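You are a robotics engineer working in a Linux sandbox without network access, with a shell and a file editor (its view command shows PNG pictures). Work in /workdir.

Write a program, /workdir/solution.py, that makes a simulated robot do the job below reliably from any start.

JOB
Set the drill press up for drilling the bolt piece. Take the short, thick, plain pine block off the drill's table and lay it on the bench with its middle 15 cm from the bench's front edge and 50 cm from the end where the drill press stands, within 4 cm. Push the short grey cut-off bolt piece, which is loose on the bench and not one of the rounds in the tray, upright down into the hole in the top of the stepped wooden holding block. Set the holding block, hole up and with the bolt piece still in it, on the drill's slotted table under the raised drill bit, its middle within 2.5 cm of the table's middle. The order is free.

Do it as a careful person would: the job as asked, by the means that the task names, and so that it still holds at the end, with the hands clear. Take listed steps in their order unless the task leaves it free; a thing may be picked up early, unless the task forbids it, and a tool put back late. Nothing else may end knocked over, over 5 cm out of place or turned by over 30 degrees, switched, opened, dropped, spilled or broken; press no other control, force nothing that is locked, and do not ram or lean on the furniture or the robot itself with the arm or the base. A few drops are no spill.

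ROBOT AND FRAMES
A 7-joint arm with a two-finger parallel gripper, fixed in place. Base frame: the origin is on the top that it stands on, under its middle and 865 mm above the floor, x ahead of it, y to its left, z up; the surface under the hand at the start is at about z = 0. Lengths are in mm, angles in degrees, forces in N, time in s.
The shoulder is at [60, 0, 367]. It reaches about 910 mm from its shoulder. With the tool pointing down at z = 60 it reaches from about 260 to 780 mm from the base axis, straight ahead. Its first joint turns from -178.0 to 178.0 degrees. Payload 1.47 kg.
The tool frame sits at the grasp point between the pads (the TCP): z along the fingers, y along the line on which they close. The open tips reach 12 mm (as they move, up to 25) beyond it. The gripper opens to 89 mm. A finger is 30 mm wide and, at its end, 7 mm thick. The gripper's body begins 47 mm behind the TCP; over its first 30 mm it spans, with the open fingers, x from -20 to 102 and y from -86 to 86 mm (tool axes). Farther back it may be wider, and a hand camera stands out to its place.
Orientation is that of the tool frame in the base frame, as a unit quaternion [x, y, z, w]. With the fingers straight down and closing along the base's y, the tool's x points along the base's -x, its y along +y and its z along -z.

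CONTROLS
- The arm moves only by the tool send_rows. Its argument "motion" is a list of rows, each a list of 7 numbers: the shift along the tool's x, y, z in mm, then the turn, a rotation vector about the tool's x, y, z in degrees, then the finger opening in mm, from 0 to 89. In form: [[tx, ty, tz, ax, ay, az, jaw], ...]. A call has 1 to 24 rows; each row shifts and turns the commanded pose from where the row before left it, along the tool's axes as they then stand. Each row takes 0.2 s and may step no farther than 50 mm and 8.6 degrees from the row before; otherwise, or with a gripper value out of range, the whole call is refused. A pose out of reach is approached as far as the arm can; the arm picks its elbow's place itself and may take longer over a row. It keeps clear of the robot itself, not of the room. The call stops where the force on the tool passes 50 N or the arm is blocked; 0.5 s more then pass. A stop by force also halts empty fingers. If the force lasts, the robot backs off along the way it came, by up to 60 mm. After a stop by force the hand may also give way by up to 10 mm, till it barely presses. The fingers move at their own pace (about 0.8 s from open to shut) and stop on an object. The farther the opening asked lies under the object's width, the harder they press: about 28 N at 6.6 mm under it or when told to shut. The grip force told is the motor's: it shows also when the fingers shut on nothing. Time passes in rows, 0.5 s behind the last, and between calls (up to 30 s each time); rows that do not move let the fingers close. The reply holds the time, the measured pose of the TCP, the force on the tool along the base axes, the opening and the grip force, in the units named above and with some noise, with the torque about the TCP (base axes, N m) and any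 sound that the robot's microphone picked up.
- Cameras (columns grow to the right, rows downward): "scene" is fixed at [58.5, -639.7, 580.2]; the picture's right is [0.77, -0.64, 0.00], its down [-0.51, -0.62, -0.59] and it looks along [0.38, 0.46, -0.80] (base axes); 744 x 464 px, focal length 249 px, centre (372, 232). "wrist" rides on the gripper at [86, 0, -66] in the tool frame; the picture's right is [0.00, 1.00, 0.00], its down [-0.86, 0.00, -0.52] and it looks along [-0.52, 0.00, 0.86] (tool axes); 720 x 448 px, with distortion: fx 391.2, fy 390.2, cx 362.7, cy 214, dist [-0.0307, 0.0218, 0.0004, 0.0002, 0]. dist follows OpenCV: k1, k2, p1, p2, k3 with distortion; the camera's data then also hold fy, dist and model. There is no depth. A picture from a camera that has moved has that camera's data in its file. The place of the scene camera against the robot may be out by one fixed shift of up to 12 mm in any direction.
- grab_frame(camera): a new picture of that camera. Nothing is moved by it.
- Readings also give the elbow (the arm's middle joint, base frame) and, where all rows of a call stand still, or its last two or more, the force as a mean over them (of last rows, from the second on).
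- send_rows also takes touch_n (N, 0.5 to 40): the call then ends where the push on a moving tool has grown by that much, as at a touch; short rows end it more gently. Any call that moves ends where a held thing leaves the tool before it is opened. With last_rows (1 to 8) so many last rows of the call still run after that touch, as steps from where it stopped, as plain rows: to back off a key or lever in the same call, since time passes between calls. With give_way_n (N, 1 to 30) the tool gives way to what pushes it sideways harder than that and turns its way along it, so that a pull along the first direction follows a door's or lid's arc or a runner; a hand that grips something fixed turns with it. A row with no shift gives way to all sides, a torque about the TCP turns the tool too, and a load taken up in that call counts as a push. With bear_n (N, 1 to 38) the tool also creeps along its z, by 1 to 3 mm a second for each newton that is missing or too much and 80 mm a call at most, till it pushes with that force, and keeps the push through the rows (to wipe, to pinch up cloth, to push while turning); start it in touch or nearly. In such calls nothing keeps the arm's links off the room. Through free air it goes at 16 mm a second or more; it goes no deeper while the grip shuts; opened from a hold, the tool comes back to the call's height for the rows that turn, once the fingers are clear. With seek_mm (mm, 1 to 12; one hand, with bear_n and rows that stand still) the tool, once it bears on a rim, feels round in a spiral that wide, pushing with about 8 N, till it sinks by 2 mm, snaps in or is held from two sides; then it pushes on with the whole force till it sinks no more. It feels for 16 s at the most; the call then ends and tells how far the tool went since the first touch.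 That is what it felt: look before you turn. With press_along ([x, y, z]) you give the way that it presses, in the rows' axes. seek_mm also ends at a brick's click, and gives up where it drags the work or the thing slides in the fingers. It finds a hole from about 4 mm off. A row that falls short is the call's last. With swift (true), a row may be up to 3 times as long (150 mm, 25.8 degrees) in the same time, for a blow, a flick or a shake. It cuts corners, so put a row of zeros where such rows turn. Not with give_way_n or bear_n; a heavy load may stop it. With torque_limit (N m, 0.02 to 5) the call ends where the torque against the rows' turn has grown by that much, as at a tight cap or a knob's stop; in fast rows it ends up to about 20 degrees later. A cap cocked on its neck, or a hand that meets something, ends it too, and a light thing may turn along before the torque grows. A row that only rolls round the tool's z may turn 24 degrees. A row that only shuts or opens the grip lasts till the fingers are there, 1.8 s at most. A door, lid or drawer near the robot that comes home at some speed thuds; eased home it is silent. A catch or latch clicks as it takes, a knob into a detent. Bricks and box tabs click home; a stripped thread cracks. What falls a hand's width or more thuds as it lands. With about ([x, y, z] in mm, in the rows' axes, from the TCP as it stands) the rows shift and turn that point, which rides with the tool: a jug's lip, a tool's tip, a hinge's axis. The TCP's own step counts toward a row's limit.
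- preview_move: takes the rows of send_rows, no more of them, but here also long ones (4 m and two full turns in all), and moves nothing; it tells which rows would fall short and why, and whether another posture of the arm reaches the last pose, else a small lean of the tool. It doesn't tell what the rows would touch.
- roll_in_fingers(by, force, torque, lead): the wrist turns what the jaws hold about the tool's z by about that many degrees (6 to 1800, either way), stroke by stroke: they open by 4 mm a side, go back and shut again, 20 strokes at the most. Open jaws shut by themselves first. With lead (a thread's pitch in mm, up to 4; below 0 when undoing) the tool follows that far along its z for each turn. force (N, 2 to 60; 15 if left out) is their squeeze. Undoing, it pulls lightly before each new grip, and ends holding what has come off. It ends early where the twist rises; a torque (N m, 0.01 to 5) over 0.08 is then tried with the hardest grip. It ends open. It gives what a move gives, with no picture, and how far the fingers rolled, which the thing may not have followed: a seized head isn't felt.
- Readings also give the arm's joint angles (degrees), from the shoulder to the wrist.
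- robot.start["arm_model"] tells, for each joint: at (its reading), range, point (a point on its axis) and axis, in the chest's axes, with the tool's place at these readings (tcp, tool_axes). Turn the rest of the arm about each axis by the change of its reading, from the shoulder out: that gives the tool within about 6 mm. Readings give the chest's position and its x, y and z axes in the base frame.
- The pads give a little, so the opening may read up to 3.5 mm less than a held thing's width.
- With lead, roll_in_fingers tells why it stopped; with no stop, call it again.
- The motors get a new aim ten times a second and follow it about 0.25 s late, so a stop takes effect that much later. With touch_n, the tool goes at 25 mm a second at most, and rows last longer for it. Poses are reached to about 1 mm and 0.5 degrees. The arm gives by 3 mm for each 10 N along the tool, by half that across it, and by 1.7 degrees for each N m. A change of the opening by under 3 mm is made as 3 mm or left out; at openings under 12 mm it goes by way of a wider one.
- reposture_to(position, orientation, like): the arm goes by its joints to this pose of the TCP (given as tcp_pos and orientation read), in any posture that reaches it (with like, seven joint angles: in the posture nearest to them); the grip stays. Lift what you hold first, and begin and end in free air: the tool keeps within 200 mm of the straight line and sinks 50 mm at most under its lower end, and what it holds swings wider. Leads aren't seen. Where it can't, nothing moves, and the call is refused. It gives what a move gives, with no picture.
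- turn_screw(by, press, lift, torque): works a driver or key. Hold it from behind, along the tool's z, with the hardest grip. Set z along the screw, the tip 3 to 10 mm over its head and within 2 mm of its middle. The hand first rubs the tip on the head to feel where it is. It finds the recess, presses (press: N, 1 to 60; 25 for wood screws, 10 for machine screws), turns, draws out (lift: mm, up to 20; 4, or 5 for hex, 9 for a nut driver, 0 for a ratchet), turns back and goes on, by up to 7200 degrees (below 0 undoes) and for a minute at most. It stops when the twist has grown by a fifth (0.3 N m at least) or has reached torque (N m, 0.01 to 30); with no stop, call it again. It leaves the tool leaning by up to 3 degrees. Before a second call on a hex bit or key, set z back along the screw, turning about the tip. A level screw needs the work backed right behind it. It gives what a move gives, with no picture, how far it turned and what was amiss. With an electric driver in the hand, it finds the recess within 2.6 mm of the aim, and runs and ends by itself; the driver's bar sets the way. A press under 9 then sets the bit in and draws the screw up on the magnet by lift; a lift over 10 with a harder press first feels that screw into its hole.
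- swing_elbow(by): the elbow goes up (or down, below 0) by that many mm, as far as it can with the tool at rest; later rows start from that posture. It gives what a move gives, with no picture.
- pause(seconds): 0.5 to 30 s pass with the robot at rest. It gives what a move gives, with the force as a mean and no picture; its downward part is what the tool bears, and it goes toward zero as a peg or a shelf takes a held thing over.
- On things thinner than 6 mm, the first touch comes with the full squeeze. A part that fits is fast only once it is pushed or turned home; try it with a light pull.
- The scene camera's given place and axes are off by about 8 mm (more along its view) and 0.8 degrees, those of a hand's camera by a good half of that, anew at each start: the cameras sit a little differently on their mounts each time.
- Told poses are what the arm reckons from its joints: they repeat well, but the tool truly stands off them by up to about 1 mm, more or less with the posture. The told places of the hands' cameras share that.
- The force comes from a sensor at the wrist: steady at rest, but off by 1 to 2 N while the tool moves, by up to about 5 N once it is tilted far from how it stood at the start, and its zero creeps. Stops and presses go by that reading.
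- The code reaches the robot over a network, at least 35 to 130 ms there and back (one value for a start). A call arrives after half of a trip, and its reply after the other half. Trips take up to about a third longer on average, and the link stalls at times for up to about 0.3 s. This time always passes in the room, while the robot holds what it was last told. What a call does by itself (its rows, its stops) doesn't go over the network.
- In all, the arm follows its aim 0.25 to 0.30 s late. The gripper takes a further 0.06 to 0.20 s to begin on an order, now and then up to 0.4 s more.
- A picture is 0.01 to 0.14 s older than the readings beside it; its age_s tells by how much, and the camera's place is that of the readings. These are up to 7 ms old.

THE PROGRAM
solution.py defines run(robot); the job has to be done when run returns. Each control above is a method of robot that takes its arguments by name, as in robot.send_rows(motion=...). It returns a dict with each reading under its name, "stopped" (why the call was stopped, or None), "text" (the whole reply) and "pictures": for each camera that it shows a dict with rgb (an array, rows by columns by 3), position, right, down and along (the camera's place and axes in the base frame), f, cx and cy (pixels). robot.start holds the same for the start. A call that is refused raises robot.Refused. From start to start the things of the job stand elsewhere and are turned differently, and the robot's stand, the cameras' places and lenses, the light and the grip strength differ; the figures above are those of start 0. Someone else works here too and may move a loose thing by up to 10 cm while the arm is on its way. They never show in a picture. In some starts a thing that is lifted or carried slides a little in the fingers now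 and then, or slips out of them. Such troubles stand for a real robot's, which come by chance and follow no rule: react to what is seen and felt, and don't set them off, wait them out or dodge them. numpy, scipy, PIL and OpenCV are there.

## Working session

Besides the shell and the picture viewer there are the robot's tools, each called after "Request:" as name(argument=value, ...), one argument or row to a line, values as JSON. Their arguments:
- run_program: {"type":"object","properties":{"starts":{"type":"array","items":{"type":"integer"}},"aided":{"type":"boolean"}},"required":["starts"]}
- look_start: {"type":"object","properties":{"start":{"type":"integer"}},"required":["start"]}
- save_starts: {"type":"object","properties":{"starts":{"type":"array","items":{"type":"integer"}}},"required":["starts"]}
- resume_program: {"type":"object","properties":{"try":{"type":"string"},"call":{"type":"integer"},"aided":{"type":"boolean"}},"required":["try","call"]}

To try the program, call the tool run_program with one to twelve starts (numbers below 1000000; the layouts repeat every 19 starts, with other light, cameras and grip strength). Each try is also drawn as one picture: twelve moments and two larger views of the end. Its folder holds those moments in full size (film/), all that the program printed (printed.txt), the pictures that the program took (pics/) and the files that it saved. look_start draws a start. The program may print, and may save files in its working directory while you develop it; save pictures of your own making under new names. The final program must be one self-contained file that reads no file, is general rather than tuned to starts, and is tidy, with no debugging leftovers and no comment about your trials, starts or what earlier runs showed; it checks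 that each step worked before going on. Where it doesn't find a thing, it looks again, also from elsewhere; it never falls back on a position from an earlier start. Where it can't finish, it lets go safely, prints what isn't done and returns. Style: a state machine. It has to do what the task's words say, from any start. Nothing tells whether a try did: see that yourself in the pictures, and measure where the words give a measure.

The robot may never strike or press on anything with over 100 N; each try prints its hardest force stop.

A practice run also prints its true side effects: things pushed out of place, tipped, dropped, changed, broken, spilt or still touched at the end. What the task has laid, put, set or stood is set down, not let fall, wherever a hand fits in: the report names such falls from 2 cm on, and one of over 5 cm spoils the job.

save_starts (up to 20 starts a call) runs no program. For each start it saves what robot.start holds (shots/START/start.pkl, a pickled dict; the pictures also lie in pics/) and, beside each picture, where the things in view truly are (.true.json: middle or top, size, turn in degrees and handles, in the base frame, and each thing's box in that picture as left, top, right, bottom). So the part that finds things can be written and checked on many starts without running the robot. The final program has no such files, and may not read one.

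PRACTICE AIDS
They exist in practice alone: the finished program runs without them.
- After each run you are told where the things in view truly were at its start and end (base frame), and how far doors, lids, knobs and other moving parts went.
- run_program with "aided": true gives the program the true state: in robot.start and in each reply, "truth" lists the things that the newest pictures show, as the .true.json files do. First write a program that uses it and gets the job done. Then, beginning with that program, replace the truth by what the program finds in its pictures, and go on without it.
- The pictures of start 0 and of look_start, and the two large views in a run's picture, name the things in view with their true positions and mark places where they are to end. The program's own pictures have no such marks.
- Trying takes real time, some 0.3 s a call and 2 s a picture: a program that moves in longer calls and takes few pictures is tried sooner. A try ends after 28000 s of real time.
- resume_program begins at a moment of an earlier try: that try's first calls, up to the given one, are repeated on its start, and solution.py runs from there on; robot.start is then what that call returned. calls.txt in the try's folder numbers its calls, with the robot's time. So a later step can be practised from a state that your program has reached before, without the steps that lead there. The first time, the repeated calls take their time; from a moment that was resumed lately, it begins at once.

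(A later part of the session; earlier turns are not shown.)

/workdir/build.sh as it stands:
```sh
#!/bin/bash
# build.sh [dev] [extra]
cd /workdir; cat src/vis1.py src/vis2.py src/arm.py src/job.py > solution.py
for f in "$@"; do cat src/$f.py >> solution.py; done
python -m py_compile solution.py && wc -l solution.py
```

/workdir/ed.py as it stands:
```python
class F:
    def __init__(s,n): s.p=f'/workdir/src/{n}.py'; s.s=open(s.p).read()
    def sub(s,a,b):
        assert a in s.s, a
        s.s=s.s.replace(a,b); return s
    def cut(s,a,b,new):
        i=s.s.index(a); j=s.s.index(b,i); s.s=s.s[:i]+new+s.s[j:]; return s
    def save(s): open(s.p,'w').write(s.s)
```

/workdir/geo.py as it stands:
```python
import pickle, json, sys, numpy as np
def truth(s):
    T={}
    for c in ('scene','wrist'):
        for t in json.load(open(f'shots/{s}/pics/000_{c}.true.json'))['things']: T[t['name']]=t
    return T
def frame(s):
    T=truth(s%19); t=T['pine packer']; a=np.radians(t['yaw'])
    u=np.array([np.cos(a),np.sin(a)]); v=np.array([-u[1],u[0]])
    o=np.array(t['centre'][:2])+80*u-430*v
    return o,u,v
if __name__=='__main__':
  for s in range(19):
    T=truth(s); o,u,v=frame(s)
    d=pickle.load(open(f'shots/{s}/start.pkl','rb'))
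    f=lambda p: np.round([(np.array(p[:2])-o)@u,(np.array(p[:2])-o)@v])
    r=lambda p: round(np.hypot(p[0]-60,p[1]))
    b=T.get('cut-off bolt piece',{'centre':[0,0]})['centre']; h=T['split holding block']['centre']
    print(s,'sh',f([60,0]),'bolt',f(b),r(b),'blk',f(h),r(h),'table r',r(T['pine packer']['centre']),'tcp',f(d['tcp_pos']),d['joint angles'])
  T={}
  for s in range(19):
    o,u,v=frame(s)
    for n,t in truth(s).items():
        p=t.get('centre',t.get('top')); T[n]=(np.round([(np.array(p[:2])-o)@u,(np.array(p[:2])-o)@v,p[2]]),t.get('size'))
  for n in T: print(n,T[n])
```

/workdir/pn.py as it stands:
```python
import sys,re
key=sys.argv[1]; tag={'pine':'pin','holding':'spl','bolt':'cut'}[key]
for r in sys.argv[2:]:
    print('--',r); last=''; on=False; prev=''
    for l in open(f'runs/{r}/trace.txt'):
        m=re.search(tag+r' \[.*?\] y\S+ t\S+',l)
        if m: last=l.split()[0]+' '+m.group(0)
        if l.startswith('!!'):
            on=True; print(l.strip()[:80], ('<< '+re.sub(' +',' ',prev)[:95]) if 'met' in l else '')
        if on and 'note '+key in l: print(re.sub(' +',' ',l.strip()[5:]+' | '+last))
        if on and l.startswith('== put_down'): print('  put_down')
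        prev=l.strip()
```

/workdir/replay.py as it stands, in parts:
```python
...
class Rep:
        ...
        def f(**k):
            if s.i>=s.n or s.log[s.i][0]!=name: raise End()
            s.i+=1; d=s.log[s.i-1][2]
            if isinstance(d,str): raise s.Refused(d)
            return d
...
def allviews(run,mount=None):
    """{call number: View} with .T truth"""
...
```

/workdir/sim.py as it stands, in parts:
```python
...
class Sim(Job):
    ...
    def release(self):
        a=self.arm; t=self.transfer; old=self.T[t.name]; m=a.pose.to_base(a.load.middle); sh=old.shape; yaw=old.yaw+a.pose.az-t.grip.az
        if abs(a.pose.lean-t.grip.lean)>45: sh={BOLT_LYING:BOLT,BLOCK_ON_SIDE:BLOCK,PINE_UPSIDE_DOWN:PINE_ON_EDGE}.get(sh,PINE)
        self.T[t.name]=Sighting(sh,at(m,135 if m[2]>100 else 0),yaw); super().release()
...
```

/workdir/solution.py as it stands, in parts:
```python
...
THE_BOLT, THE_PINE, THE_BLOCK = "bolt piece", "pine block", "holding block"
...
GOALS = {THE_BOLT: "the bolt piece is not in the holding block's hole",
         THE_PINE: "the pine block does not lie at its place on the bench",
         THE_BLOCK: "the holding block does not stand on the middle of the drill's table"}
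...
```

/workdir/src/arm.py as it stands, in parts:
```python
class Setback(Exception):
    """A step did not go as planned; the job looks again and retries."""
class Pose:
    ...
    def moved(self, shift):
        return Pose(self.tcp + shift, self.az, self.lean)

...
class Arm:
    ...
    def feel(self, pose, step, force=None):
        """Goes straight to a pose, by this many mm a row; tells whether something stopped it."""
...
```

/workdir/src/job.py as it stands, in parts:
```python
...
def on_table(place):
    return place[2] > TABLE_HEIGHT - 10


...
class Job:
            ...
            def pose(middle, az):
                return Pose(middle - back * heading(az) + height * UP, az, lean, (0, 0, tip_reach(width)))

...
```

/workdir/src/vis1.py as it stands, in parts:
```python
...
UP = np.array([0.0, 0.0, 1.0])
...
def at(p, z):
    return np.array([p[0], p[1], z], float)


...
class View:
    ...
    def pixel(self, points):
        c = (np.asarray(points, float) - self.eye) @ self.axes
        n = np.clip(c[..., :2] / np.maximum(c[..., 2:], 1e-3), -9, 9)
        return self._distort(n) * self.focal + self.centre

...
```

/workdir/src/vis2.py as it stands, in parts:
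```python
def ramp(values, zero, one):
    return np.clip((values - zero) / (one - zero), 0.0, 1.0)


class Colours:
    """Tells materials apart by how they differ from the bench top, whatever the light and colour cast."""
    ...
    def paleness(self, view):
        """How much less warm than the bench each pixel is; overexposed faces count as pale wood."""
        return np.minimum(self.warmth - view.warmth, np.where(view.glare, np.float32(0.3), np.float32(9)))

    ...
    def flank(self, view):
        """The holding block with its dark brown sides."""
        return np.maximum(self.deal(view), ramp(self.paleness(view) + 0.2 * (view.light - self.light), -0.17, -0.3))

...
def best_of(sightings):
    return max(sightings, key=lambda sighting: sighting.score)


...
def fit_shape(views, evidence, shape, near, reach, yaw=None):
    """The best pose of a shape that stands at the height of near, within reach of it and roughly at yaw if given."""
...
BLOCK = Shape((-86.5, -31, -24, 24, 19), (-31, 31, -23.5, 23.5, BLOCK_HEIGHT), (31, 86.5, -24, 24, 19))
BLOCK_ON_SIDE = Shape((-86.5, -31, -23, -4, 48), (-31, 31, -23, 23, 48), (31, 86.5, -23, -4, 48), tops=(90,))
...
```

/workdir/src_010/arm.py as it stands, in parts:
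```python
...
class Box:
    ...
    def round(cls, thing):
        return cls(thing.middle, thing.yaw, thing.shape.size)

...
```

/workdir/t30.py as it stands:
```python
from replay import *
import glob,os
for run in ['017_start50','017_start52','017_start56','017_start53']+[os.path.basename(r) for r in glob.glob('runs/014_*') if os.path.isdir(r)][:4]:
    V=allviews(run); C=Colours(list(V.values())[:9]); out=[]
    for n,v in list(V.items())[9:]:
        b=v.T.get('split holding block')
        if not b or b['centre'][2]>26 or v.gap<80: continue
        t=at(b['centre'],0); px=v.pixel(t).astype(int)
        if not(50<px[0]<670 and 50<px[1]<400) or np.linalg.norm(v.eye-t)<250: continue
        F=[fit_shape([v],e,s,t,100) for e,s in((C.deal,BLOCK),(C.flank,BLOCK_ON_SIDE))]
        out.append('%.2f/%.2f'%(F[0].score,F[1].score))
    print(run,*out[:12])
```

Request:
run_program(
  starts=[66,67,68,69,72],
  aided=true,
)

```text
start 66: the program ran to its end; ended at 282 s after 218 calls; force stops 0; side effects: none; picture: runs/023_start66/film.png
truly, at the start (base frame, mm): pine packer middle [764.0, -368.0, 151.0], turned -45.0 degrees; cut-off bolt piece middle [395.0, -343.0, 14.0], turned 85.0 degrees; holding block bore top [322.0, -496.0, 23.0], turned -45.0 degrees; split holding block middle [319.0, -492.0, 23.0], turned -45.0 degrees; top of the drill table top [778.0, -354.0, 135.0], turned -45.0 degrees
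truly, at the end (base frame, mm): pine packer middle [257.0, -262.0, 16.0], turned -180.0 degrees; holding block bore top [775.0, -357.0, 158.0], turned -44.0 degrees; split holding block middle [771.0, -353.0, 158.0], turned -44.0 degrees; top of the drill table top [778.0, -354.0, 135.0], turned -45.0 degrees; clamp pad middle [376.0, -142.0, 12.0], slid to 0.0 (shut -34.0, open 58.0); clamp screw middle [443.0, -209.0, 13.0], turned to -0.0 degrees (shut -6120.0, open 10440.0); rusty screw clamp middle [394.0, -108.0, 12.0], turned -45.0 degrees; steel round middle [578.0, -97.0, 9.0], turned 70.0 degrees; steel round middle [608.0, -87.0, 9.0], turned 30.0 degrees; vice screw middle [248.0, 63.0, 43.0], turned to -0.0 degrees (shut -4200.0, open 3540.0); stock tray middle [629.0, -120.0, 8.0], turned -45.0 degrees; thread tap middle [403.0, 57.0, 9.0], turned 35.0 degrees; right bench drawer middle [411.0, -339.0, -122.0], slid to 0.0 (shut 0.0, open 340.0); dip pot middle [587.0, 64.0, 25.0], turned -45.0 degrees; centre punch middle [467.0, 113.0, 4.0], turned 45.0 degrees; quill lock lever middle [716.0, -349.0, 407.0], turned to 90.0 degrees (shut 0.0, open 90.0)
truly, parts that move: quill lock lever turns from 0 (shut) to 90 (open) degrees: 90 at the start, 90 to 90 on the way, 90 at the end; start button slides from 0 (shut) to 4 (open) mm: -0 at the start, -0 to -0 on the way, -0 at the end; speed dial turns from 0 (shut) to 220 (open) degrees: -0 at the start, -0 to -0 on the way, -0 at the end; stop button slides from 0 (shut) to 4 (open) mm: -0 at the start, -0 to -0 on the way, -0 at the end; quill slides from -36 (shut) to 14 (open) mm: -36 at the start, -36 to -36 on the way, -36 at the end; chuck collar turns from 0 (shut) to 360 (open) degrees: -0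 at the start, -0 to -0 on the way, -0 at the end; clamp screw turns from -6120 (shut) to 10440 (open) degrees: -0 at the start, -0 to -0 on the way, -0 at the end; chuck sleeve turns from -290 (shut) to 700 (open) degrees: 0 at the start, 0 to 0 on the way, 0 at the end
pick_up: the pine block has moved
set_on_table: the holding block slipped out of the fingers
The drill press is set up.

start 67: the program ran to its end; ended at 1258 s after 991 calls; force stops 0; side effects: jig tipped; jig was dropped, not set down; split holding block was let fall 14 cm into its place; picture: runs/023_start67/film.png
truly, at the start (base frame, mm): pine packer middle [764.0, -367.0, 151.0], turned -45.0 degrees; workbench top [184.0, 240.0, 0.0], turned -45.0 degrees; cut-off bolt piece middle [563.0, -240.0, 14.0], turned -92.0 degrees; holding block bore top [447.0, -406.0, 23.0], turned -45.0 degrees; split holding block middle [444.0, -401.0, 23.0], turned -45.0 degrees; top of the drill table top [778.0, -353.0, 135.0], turned -45.0 degrees
truly, at the end (base frame, mm): pine packer middle [270.0, -270.0, 16.0], turned -136.0 degrees; workbench top [184.0, 240.0, 0.0], turned -45.0 degrees; cut-off bolt piece middle [540.0, -495.0, 5.0], turned -41.0 degrees; holding block bore top [573.0, -455.0, 25.0], turned -44.0 degrees; split holding block middle [568.0, -452.0, 26.0], turned -44.0 degrees; top of the drill table top [778.0, -353.0, 135.0], turned -45.0 degrees; 9.5 mm drill bit middle [787.0, -360.0, 260.0], turned -45.0 degrees; chuck sleeve middle [787.0, -360.0, 326.0], turned to 0.0 degrees (shut -290.0, open 700.0); quill lock lever middle [716.0, -348.0, 407.0], turned to 90.0 degrees (shut 0.0, open 90.0); chuck collar middle [787.0, -360.0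, 350.0], turned to -0.0 degrees (shut 0.0, open 360.0); drill table middle [794.0, -333.0, 126.0], turned to 0.0 degrees (shut 0.0, open 60.0); quill middle [787.0, -360.0, 427.0], slid to -36.0 (shut -36.0, open 14.0); table collar middle [870.0, -261.0, 108.0], slid to -0.0 (shut 0.0, open 130.0); aluminium round middle [644.0, -173.0, 9.0], turned 57.0 degrees; clamp screw middle [443.0, -209.0, 13.0], turned to -0.0 degrees (shut -6120.0, open 10440.0); aluminium round middle [681.0, -144.0, 9.0], turned 145.0 degrees
truly, parts that move: quill lock lever turns from 0 (shut) to 90 (open) degrees: 90 at the start, 90 to 90 on the way, 90 at the end; quill slides from -36 (shut) to 14 (open) mm: -36 at the start, -36 to -36 on the way, -36 at the end; chuck collar turns from 0 (shut) to 360 (open) degrees: -0 at the start, -0 to -0 on the way, -0 at the end; clamp screw turns from -6120 (shut) to 10440 (open) degrees: -0 at the start, -0 to -0 on the way, -0 at the end; chuck sleeve turns from -290 (shut) to 700 (open) degrees: 0 at the start, 0 to 0 on the way, 0 at the end; clamp pad slides from -34 (shut) to 58 (open) mm: 0 at the start, 0 to 0 on the way, 0 at the end; work lamp button slides from 0 (shut) to 3 (open) mm: -0 at the start, -0 to -0 on the way, -0 at the end; drill table turns from 0 (shut) to 60 (open) degrees: 0 at the start, 0 to 0 on the way, 0 at the end
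set_on_table: the holding block slipped out of the fingers
find_block: the holding block is not to be seen
find_block: the holding block is not to be seen
find_block: the holding block is not to be seen
find_block: the holding block is not to be seen
find_block: the holding block is not to be seen
find_block: the holding block is not to be seen
find_block: the holding block is not to be seen
find_block: the holding block is not to be seen
find_block: the holding block is not to be seen
find_block: the holding block is not to be seen
find_block: the holding block is not to be seen
find_block: the holding block is not to be seen
find_block: the holding block is not to be seen
Not done: the holding block does not stand on the middle of the drill's table

start 68: the program ran to its end; ended at 414 s after 300 calls; force stops 0; side effects: none; picture: runs/023_start68/film.png
truly, at the start (base frame, mm): pine packer middle [658.0, -332.0, 151.0], turned -45.0 degrees; cut-off bolt piece middle [591.0, -206.0, 14.0], turned -154.0 degrees; holding block bore top [255.0, -475.0, 23.0], turned -45.0 degrees; split holding block middle [251.0, -471.0, 23.0], turned -45.0 degrees; top of the drill table top [672.0, -318.0, 135.0], turned -45.0 degrees; quill lock lever middle [610.0, -313.0, 407.0], turned to 90.0 degrees (shut 0.0, open 90.0); clamp screw middle [337.0, -174.0, 13.0], turned to -0.0 degrees (shut -6120.0, open 10440.0); clamp pad middle [270.0, -107.0, 12.0], slid to 0.0 (shut -34.0, open 58.0); start button middle [626.0, -359.0, 424.0], slid to -0.0 (shut 0.0, open 4.0); rusty screw clamp middle [288.0, -73.0, 12.0], turned -45.0 degrees; speed dial middle [636.0, -378.0, 454.0], turned to -0.0 degrees (shut 0.0, open 220.0); stop button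 middle [655.0, -384.0, 424.0], slid to -0.0 (shut 0.0, open 4.0); chuck collar middle [681.0, -325.0, 350.0], turned to -0.0 degrees (shut 0.0, open 360.0); chuck sleeve middle [681.0, -325.0, 326.0], turned to 0.0 degrees (shut -290.0, open 700.0); quill middle [681.0, -325.0, 427.0], slid to -36.0 (shut -36.0, open 14.0); 9.5 mm drill bit middle [681.0, -325.0, 260.0], turned -45.0 degrees
truly, at the end (base frame, mm): pine packer middle [164.0, -232.0, 16.0], turned -135.0 degrees; holding block bore top [672.0, -323.0, 158.0], turned -44.0 degrees; split holding block middle [668.0, -319.0, 158.0], turned -44.0 degrees; top of the drill table top [672.0, -318.0, 135.0], turned -45.0 degrees; clamp screw middle [337.0, -174.0, 13.0], turned to -0.0 degrees (shut -6120.0, open 10440.0); clamp pad middle [270.0, -107.0, 12.0], slid to 0.0 (shut -34.0, open 58.0); rusty screw clamp middle [288.0, -73.0, 12.0], turned -45.0 degrees; steel round middle [472.0, -62.0, 9.0], turned 70.0 degrees; aluminium round middle [537.0, -137.0, 9.0], turned 57.0 degrees; brass round middle [519.0, -77.0, 9.0], turned 115.0 degrees; steel round middle [502.0, -51.0, 9.0], turned 30.0 degrees; stock tray middle [523.0, -85.0, 8.0], turned -45.0 degrees; brass round middle [557.0, -81.0, 9.0], turned 37.0 degrees; right bench drawer middle [305.0, -303.0, -122.0], slid to 0.0 (shut 0.0, open 340.0); aluminium round middle [575.0, -109.0, 9.0], turned 145.0 degrees; quill lock lever middle [610.0, -313.0, 407.0], turned to 90.0 degrees (shut 0.0, open 90.0)
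truly, parts that move: quill lock lever turns from 0 (shut) to 90 (open) degrees: 90 at the start, 90 to 90 on the way, 90 at the end; clamp screw turns from -6120 (shut) to 10440 (open) degrees: -0 at the start, -0 to -0 on the way, -0 at the end; clamp pad slides from -34 (shut) to 58 (open) mm: 0 at the start, 0 to 0 on the way, 0 at the end; start button slides from 0 (shut) to 4 (open) mm: -0 at the start, -0 to -0 on the way, -0 at the end; speed dial turns from 0 (shut) to 220 (open) degrees: -0 at the start, -0 to -0 on the way, -0 at the end; stop button slides from 0 (shut) to 4 (open) mm: -0 at the start, -0 to -0 on the way, -0 at the end; chuck collar turns from 0 (shut) to 360 (open) degrees: -0 at the start, -0 to -0 on the way, -0 at the end; chuck sleeve turns from -290 (shut) to 700 (open) degrees: 0 at the start, 0 to 0 on the way, 0 at the end
set_on_table: the holding block slipped out of the fingers
find_block: the bolt piece does not show upright in the hole
The drill press is set up.

start 69: the program ran to its end; ended at 287 s after 209 calls; force stops 0; side effects: none; picture: runs/023_start69/film.png
truly, at the start (base frame, mm): pine packer middle [693.0, -367.0, 151.0], turned -45.0 degrees; cut-off bolt piece middle [254.0, -305.0, 14.0], turned -120.0 degrees; holding block bore top [317.0, -414.0, 23.0], turned -45.0 degrees; split holding block middle [313.0, -410.0, 23.0], turned -45.0 degrees; quill lock lever middle [646.0, -348.0, 407.0], turned to 90.0 degrees (shut 0.0, open 90.0); start button middle [662.0, -394.0, 424.0], slid to -0.0 (shut 0.0, open 4.0); chuck collar middle [716.0, -360.0, 350.0], turned to -0.0 degrees (shut 0.0, open 360.0); steel round middle [507.0, -97.0, 9.0], turned 70.0 degrees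; chuck sleeve middle [716.0, -360.0, 326.0], turned to 0.0 degrees (shut -290.0, open 700.0); quill middle [716.0, -360.0, 427.0], slid to -36.0 (shut -36.0, open 14.0); steel round middle [537.0, -86.0, 9.0], turned 30.0 degrees; rusty screw clamp middle [323.0, -108.0, 12.0], turned -45.0 degrees; brass round middle [555.0, -112.0, 9.0], turned 115.0 degrees; clamp screw middle [372.0, -209.0, 13.0], turned to -0.0 degrees (shut -6120.0, open 10440.0); 9.5 mm drill bit middle [716.0, -360.0, 260.0], turned -45.0 degrees; stock tray middle [559.0, -120.0, 8.0], turned -45.0 degrees
truly, at the end (base frame, mm): pine packer middle [201.0, -266.0, 16.0], turned 45.0 degrees; holding block bore top [707.0, -357.0, 158.0], turned -44.0 degrees; split holding block middle [703.0, -353.0, 158.0], turned -44.0 degrees; top of the drill table top [707.0, -353.0, 135.0], turned -45.0 degrees; clamp screw middle [372.0, -209.0, 13.0], turned to -0.0 degrees (shut -6120.0, open 10440.0); clamp pad middle [305.0, -142.0, 12.0], slid to 0.0 (shut -34.0, open 58.0); rusty screw clamp middle [323.0, -108.0, 12.0], turned -45.0 degrees; steel round middle [507.0, -97.0, 9.0], turned 70.0 degrees; steel round middle [537.0, -86.0, 9.0], turned 30.0 degrees; aluminium round middle [573.0, -173.0, 9.0], turned 57.0 degrees; brass round middle [555.0, -112.0, 9.0], turned 115.0 degrees; stock tray middle [559.0, -120.0, 8.0], turned -45.0 degrees; vice screw middle [177.0, 63.0, 43.0], turned to -0.0 degrees (shut -4200.0, open 3540.0); thread tap middle [332.0, 57.0, 9.0], turned 35.0 degrees; right bench drawer middle [340.0, -339.0, -122.0], slid to 0.0 (shut 0.0, open 340.0); brass round middle [592.0, -117.0, 9.0], turned 37.0 degrees
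truly, parts that move: quill lock lever turns from 0 (shut) to 90 (open) degrees: 90 at the start, 90 to 90 on the way, 90 at the end; start button slides from 0 (shut) to 4 (open) mm: -0 at the start, -0 to -0 on the way, -0 at the end; chuck collar turns from 0 (shut) to 360 (open) degrees: -0 at the start, -0 to -0 on the way, -0 at the end; chuck sleeve turns from -290 (shut) to 700 (open) degrees: 0 at the start, 0 to 0 on the way, 0 at the end; quill slides from -36 (shut) to 14 (open) mm: -36 at the start, -36 to -36 on the way, -36 at the end; clamp screw turns from -6120 (shut) to 10440 (open) degrees: -0 at the start, -0 to -0 on the way, -0 at the end; speed dial turns from 0 (shut) to 220 (open) degrees: -0 at the start, -0 to -0 on the way, -0 at the end; stop button slides from 0 (shut) to 4 (open) mm: -0 at the start, -0 to -0 on the way, -0 at the end
set_on_table: the holding block slipped out of the fingers
The drill press is set up.

start 72: the program ran to its end; ended at 447 s after 348 calls; force stops 0; side effects: none; picture: runs/023_start72/film.png
truly, at the start (base frame, mm): pine packer middle [900.0, 230.0, 151.0], turned 0.0 degrees; cut-off bolt piece middle [633.0, 11.0, 14.0], turned -37.0 degrees; holding block bore top [790.0, -65.0, 23.0], turned 0.0 degrees; split holding block middle [785.0, -64.0, 23.0], turned 0.0 degrees; top of the drill table top [900.0, 250.0, 135.0], turned 0.0 degrees
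truly, at the end (base frame, mm): pine packer middle [481.0, -50.0, 16.0], turned 90.0 degrees; holding block bore top [904.0, 247.0, 158.0], turned 1.0 degrees; split holding block middle [898.0, 247.0, 158.0], turned 1.0 degrees; top of the drill table top [900.0, 250.0, 135.0], turned 0.0 degrees; clamp pad middle [466.0, 115.0, 12.0], slid to 0.0 (shut -34.0, open 58.0); clamp screw middle [561.0, 115.0, 13.0], turned to -0.0 degrees (shut -6120.0, open 10440.0); rusty screw clamp middle [455.0, 152.0, 12.0], turned 0.0 degrees; steel round middle [577.0, 290.0, 9.0], turned 115.0 degrees; vice screw middle [231.0, 170.0, 43.0], turned to -0.0 degrees (shut -4200.0, open 3540.0); thread tap middle [345.0, 275.0, 9.0], turned 80.0 degrees; steel round middle [591.0, 319.0, 9.0], turned 75.0 degrees; brass round middle [622.0, 313.0, 9.0], turned 160.0 degrees; stock tray middle [630.0, 310.0, 8.0], turned 0.0 degrees; aluminium round middle [677.0, 283.0, 9.0], turned 102.0 degrees; right bench drawer middle [630.0, 1.0, -122.0], slid to 0.0 (shut 0.0, open 340.0); centre punch middle [350.0, 360.0, 4.0], turned 90.0 degrees
truly, parts that move: clamp pad slides from -34 (shut) to 58 (open) mm: 0 at the start, 0 to 0 on the way, 0 at the end; clamp screw turns from -6120 (shut) to 10440 (open) degrees: -0 at the start, -0 to -0 on the way, -0 at the end; chuck sleeve turns from -290 (shut) to 700 (open) degrees: 0 at the start, 0 to 0 on the way, 0 at the end; drill table turns from 0 (shut) to 60 (open) degrees: 0 at the start, 0 to 0 on the way, -0 at the end; table collar slides from 0 (shut) to 130 (open) mm: -0 at the start, -0 to -0 on the way, -0 at the end; right bench drawer slides from 0 (shut) to 340 (open) mm: 0 at the start, 0 to 0 on the way, 0 at the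 end; vice screw turns from -4200 (shut) to 3540 (open) degrees: -0 at the start, -0 to -0 on the way, -0 at the end; vice jaw slides from -35 (shut) to 30 (open) mm: -0 at the start, -0 to -0 on the way, -0 at the end
press_bolt: the hand fell short of its place
find_bolt: the bolt piece is not to be seen
press_bolt: the hand fell short of its place
find_bolt: the bolt piece is not to be seen
press_bolt: the hand fell short of its place
find_bolt: the bolt piece is not to be seen
set_on_table: the holding block slipped out of the fingers
The drill press is set up.
```

```bash
cd /workdir
grep -m1 -B12 "fell short" runs/023_start72/trace.txt | sed 's/  */ /g' | cut -c1-150; grep -B1 "fell short" runs/023_start72/trace.txt | sed 's/  */ /g' | cut -c1-150 | tail -5; grep -B2 -A12 "slipped" runs/023_start67/trace.txt | grep -E "send|PIC" | sed 's/  */ /g'| cut -c1-150; cat > t38.py <<'EOF'
from replay import *
V=allviews('023_start67'); C=Colours(list(V.values())[:9]); ims=[]
g=lambda I,a,b:cv2.applyColorMap(np.uint8(255*ramp(np.float32(I),a,b)),cv2.COLORMAP_JET)
for n,v in V.items():
    b=v.T.get('split holding block')
    if not b or b.get('tilt',0)<10: continue
    t=at(b['centre'],0); px=v.pixel(t).astype(int)
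    if not(100<px[0]<620 and 60<px[1]<400): continue
    F=[fit_shape([v],e,s,t,100) for e,s in((C.deal,BLOCK),(C.flank,BLOCK_ON_SIDE))]
    print(n,px,b['tilt'],[(round(f.score,2),(f.middle-t)[:2],round(f.yaw)) for f in F])
    cr=lambda i:np.pad(i,((150,150),(150,150),(0,0)))[px[1]:px[1]+300,px[0]:px[0]+300]
    ims.append(np.hstack([cr(v.picture['rgb'][...,::-1]),cr(g(C.flank(v),0,1)),cr(g(C.paleness(v),-.4,.4)),cr(g(v.light-C.light,-1.4,.4))]))
    if len(ims)==2: break
cv2.imwrite('v/a.png',np.vstack(ims))
EOF
python t38.py
```

```text
58 send 1 t73 [-197.7 133.4 92.7] az-5 l25 F [-0.2 -0.5 -0.6] g 9.6 27.4 [-5 55 0 84 1 16 -1] 
59 send 21 {'touch_n': 2} t75 [-197.9 133.5 86.6] az-5 l25 F [-0.2 -0.4 0. ] g 9.6 28.6 [-5 56 0 84 1 15 -1] stopped in row 9: the force on the tool c
60 send 11 {'bear_n': 3} t78 [-203.5 133.9 83.8] az-5 l25 F [ 1.4 -1.2 2.2] g 9.6 27.9 [-5 55 0 86 1 14 -1] 
61 send 11 {'bear_n': 3} t81 [-194.5 133.4 76. ] az-5 l10 F [-0.1 -0.1 0. ] g 9.6 27.7 [-5 65 0 60 0 45 0] 
62 send 1 t82 [-194.5 133.4 75.9] az-5 l10 F [-0.2 0.1 0. ] g 18.5 0.0 [-5 65 0 60 0 45 0] 
63 send 6 t84 [-194.2 133.4 100.8] az-5 l10 F [ 0. -0.1 -0.6] g 18.5 0.1 [-5 62 0 61 0 46 0] 
== press_bolt
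64 send 1 t85 [-194.2 133.4 100.7] az-5 l10 F [-0.2 -0.2 -0.3] g 0.0 20.3 [-5 63 0 61 1 47 -1] 
65 repo 0 t86 [-186.6 132.2 102.6] az-5 l10 F [-0.1 -0.1 -0.2] g 0.0 20.2 [-5 65 0 57 0 49 0] 
66 send 24 {'touch_n': 10} t92 [-183.6 132.3 76.8] az-5 l10 F [-2.8 -0.1 7.9] g 0.0 21.9 [-5 69 0 54 1 48 -1] 
67 send 3 {'touch_n': 10} t93 [-183.4 132.3 76.8] az-5 l10 F [-6.3 0.4 13.2] g 0.0 21.8 [-5 69 0 54 1 48 -1] 
68 send 5 t94 [-187.5 132.5 101.3] az-5 l10 F [ 0. -0.3 -0.4] g 0.0 20.8 [-5 64 0 57 0 48 0] 
!! press_bolt: the hand fell short of its place
121 send 5 t160 [-188.3 133.3 101.6] az-5 l10 F [-0.1 -0.2 -0.4] g 0.0 20.3 [-4 64 -1 58 2 48 -1] 
!! press_bolt: the hand fell short of its place
--
174 send 5 t224 [-187.9 133.1 100.3] az-5 l10 F [-0.2 0. -0.5] g 0.0 21.3 [-4 64 -1 58 1 48 -1] 
!! press_bolt: the hand fell short of its place
138 send 9 t181 [-169.3 285.1 187.1] az-45 l57 F [ 0.6 -0.3 -1.4] g 48.4 27.6 [-28 42 -4 116 18 -36 -5] 
139 send 1 t182 [-169.4 285.2 187. ] az-45 l57 F [ 0.5 0.1 -0.2] g 73.6 0.0 [-28 42 -4 116 18 -36 -5] 
145 send 1 t189 [-187.2 373.3 266.7] az-10 l66 F [ 0.8 0.1 -0.3] g 88.8 0.0 [-81 49 51 120 -18 -29 -30] 
147 PIC pin [-500.2 150. 16. ] y-136 t0 cut [-150.1 181.8 5. ] y-41 t90 spl [-160.8 232. 26. ] y-44 t90
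154 [578 389] 90 [(0.3, array([73., 24.]), 60), (0.38, array([68.4, 29.6]), 79)]
158 [414 244] 90 [(0.23, array([94. , 85.4]), -37), (0.33, array([-0.4, -2.4]), 139)]
```

View /workdir/v/a.png

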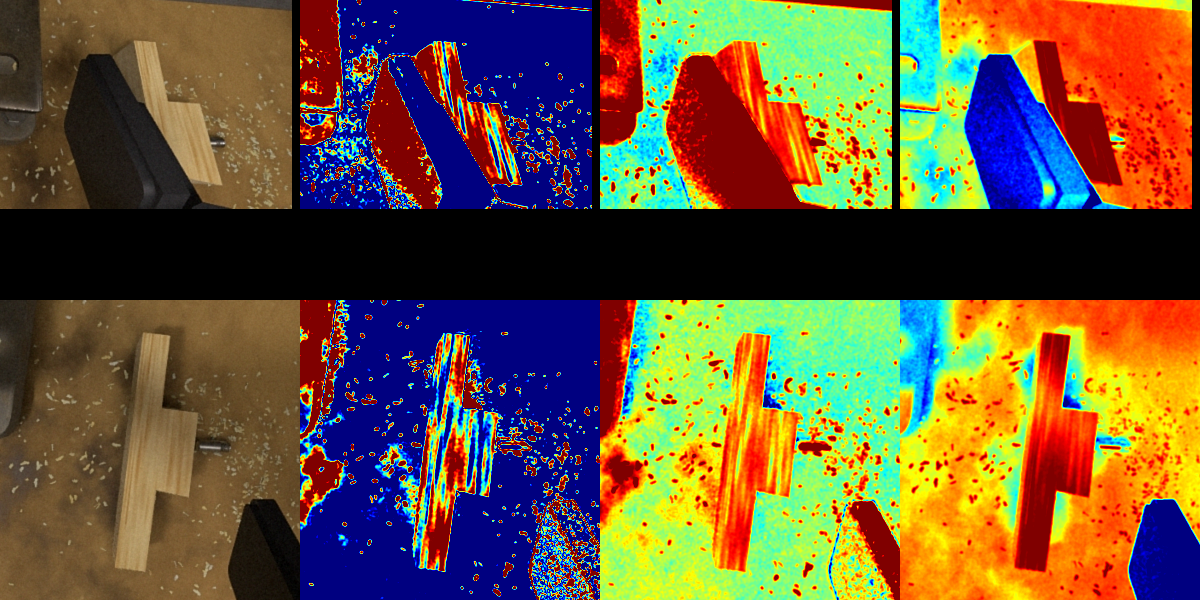

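```bash
cd /workdir && cat > e11.py <<'EOF'
from ed import F
F('vis2').sub('"""The holding block with its dark brown sides."""','"""The holding block with its dark brown side up."""').save()
F('job').cut('        wood = {BLOCK: self.colours.deal','        thing.score *=','''        colours = self.colours
        woods = {BLOCK: [colours.deal], BLOCK_ON_SIDE: [colours.flank, colours.pine]}.get(shape, [colours.pine])
        woods = [colours.bright] if on_table(near) else woods
        thing = best_of(fit_shape(views, wood, shape, near, reach, yaw) for wood in woods)
''').sub('arm.feel(pose.moved(-40 * UP), 1.5, force)','arm.feel(pose.moved(-40 * UP), 1.8, force)').save()
F('arm').sub('''        if self.feel(pose, step, force):
            raise Setback("the hand met something on its way")
        if np.linalg.norm(self.tcp - pose.tcp) > 6:
            raise Setback("the hand fell short of its place")
''','''        for _ in range(2):
            if self.feel(pose, step, force):
                raise Setback("the hand met something on its way")
            if np.linalg.norm(self.tcp - pose.tcp) < 6:
                return
        raise Setback("the hand fell short of its place")
''').save()
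EOF
python e11.py; sed -i 's/(C.flank,BLOCK_ON_SIDE))\]/(C.pine,BLOCK_ON_SIDE))]/' t38.py; python t38.py; sed -e 's/(C.flank,BLOCK_ON_SIDE))\]/(C.pine,BLOCK_ON_SIDE))]/' t30.py > t30b.py; timeout 400 python t30b.py; python pn.py pine 023_start66 | head -8; grep -m3 "note pine" runs/023_start66/trace.txt;  grep -m1 "note hold" runs/023_start66/trace.txt
```

```text
154 [578 389] 90 [(0.3, array([73., 24.]), 60), (0.47, array([ 0.4, -2. ]), 136)]
158 [414 244] 90 [(0.23, array([94. , 85.4]), -37), (0.67, array([ 0. , -2.4]), 138)]
017_start50 0.89/0.32 0.89/0.26 0.86/0.24 0.89/0.30 0.89/0.33 0.89/0.24 0.90/0.30 0.89/0.24 0.88/0.31 0.89/0.32 0.91/0.25 0.89/0.28
017_start52 0.90/0.30 0.67/0.34 0.89/0.31 0.67/0.34 0.90/0.36 0.74/0.36 0.21/0.25 0.90/0.32 0.81/0.32 0.53/0.24 0.56/0.48 0.90/0.31
017_start56 0.86/0.29 0.88/0.37 0.70/0.48 0.85/0.29 0.88/0.38 0.68/0.40 0.84/0.30 0.87/0.37 0.36/0.23 0.84/0.29 0.87/0.37 0.71/0.41
017_start53 0.88/0.29 0.88/0.28 0.87/0.38 0.87/0.33 0.87/0.29
014_start14 0.89/0.18 0.71/0.32 0.89/0.19 0.88/0.19
014_start17 0.82/0.20 0.89/0.27 0.84/0.19 0.83/0.22 0.84/0.23
014_start45 0.83/0.27 0.87/0.32 0.78/0.35 0.28/0.32 0.77/0.37 0.82/0.31
014_start13 0.90/0.33 0.89/0.41 0.70/0.37 0.89/0.35 0.91/0.32
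-- 023_start66
!! pick_up: the pine block has moved 
pine block [-45.1 483. 135. ] y-51.0 s0.86 [75. 45. 32.] | 105 pin [-43.2 483.1 151. ] y-52 t0
pine block [-45.4 481.3 135. ] y-51.6 s1.00 [75. 45. 32.] | 110 pin [-43.2 483.1 151. ] y-52 t0
pine block [-45.7 481.6 135. ] y-51.6 s0.99 [75. 45. 32.] | 114 pin [-43.2 483.1 151. ] y-52 t0
  put_down
pine block [-513.8 146.7 0. ] y0.0 s0.96 [75. 45. 32.] | 145 pin [-512. 147.9 16. ] y-180 t0
!! set_on_table: the holding block slipped out of the fingers 
   note pine block [-79.5 429.3 135. ] y-44.6 s0.95 [75. 45. 32.]
   note pine block [-46.7 481.5 135. ] y-51.6 s0.84 [75. 45. 32.]
   note pine block [-45.1 483.  135. ] y-51.0 s0.86 [75. 45. 32.]
   note holding block [-307.9   25.7    0. ] y-45.2 s0.80 [173.   48.   46.5]
```

```bash
cd /workdir && cat > e12.py <<'EOF'
from ed import F
F('job').sub('''            self.release()


def run(robot):''','''            self.release()

    def report(self):
        if THE_BLOCK in self.fallen:
            self.done.discard(THE_BOLT)
        undone = [text for name, text in GOALS.items() if name not in self.done]
        print("Not done: " + "; ".join(undone) if undone else "The drill press is set up.")


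def run(robot):''').sub('''    undone = [text for name, text in GOALS.items() if name not in job.done]
    print("Not done: " + "; ".join(undone) if undone else "The drill press is set up.")
''','''    job.report()
''').save()
EOF
python e12.py; ./build.sh; awk 'length>120' solution.py; python -m pyflakes solution.py 2>&1 | head; tail -22 solution.py; timeout 200 python sim.py | grep -vc "OK calls.*picks 3.*\[\]"; cp -r src src_024; cp solution.py solution_024.py; cat summ.py
```

```text
1520 solution.py
python3.13: No module named pyflakes

    def let_go(self):
        """Sets down whatever is still held, and takes the hand away from it."""
        if self.arm.load:
            self.lower(self.arm.tcp[2])
            self.release()

    def report(self):
        if THE_BLOCK in self.fallen:
            self.done.discard(THE_BOLT)
        undone = [text for name, text in GOALS.items() if name not in self.done]
        print("Not done: " + "; ".join(undone) if undone else "The drill press is set up.")


def run(robot):
    job = Job(robot)
    for step in (job.run, job.let_go):
        try:
            step()
        except (Setback, robot.Refused) as trouble:
            print(f"stopped: {trouble}")
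    job.report()
0
"""summ.py PREFIX: one line per run with the last true places and the setbacks"""
import sys,glob,re
for d in sorted(glob.glob(f'runs/{sys.argv[1]}*')):
    L=open(d+'/trace.txt').read().splitlines(); last={}
    for l in L:
        if ' PIC ' in l:
            for m in re.finditer(r'(pin|cut|spl) (\[.*?\] y\S+ t\S+)',l): last[m.group(1)]=re.sub(r' +',' ',m.group(2))
    print(d[5:],last,'refused',sum('REFUSED' in l for l in L),'minscore',min([re.search(r' s(-?\d\.\d+)',l).group(1) for l in L if ' note ' in l] or [0]))
    n=0
    for l in L:
        if l[:1].isdigit(): n=l.split()[0]
        if l.startswith('!!') and 'is set up' not in l or 'Error' in l: print('    ',n,l[:110])
```

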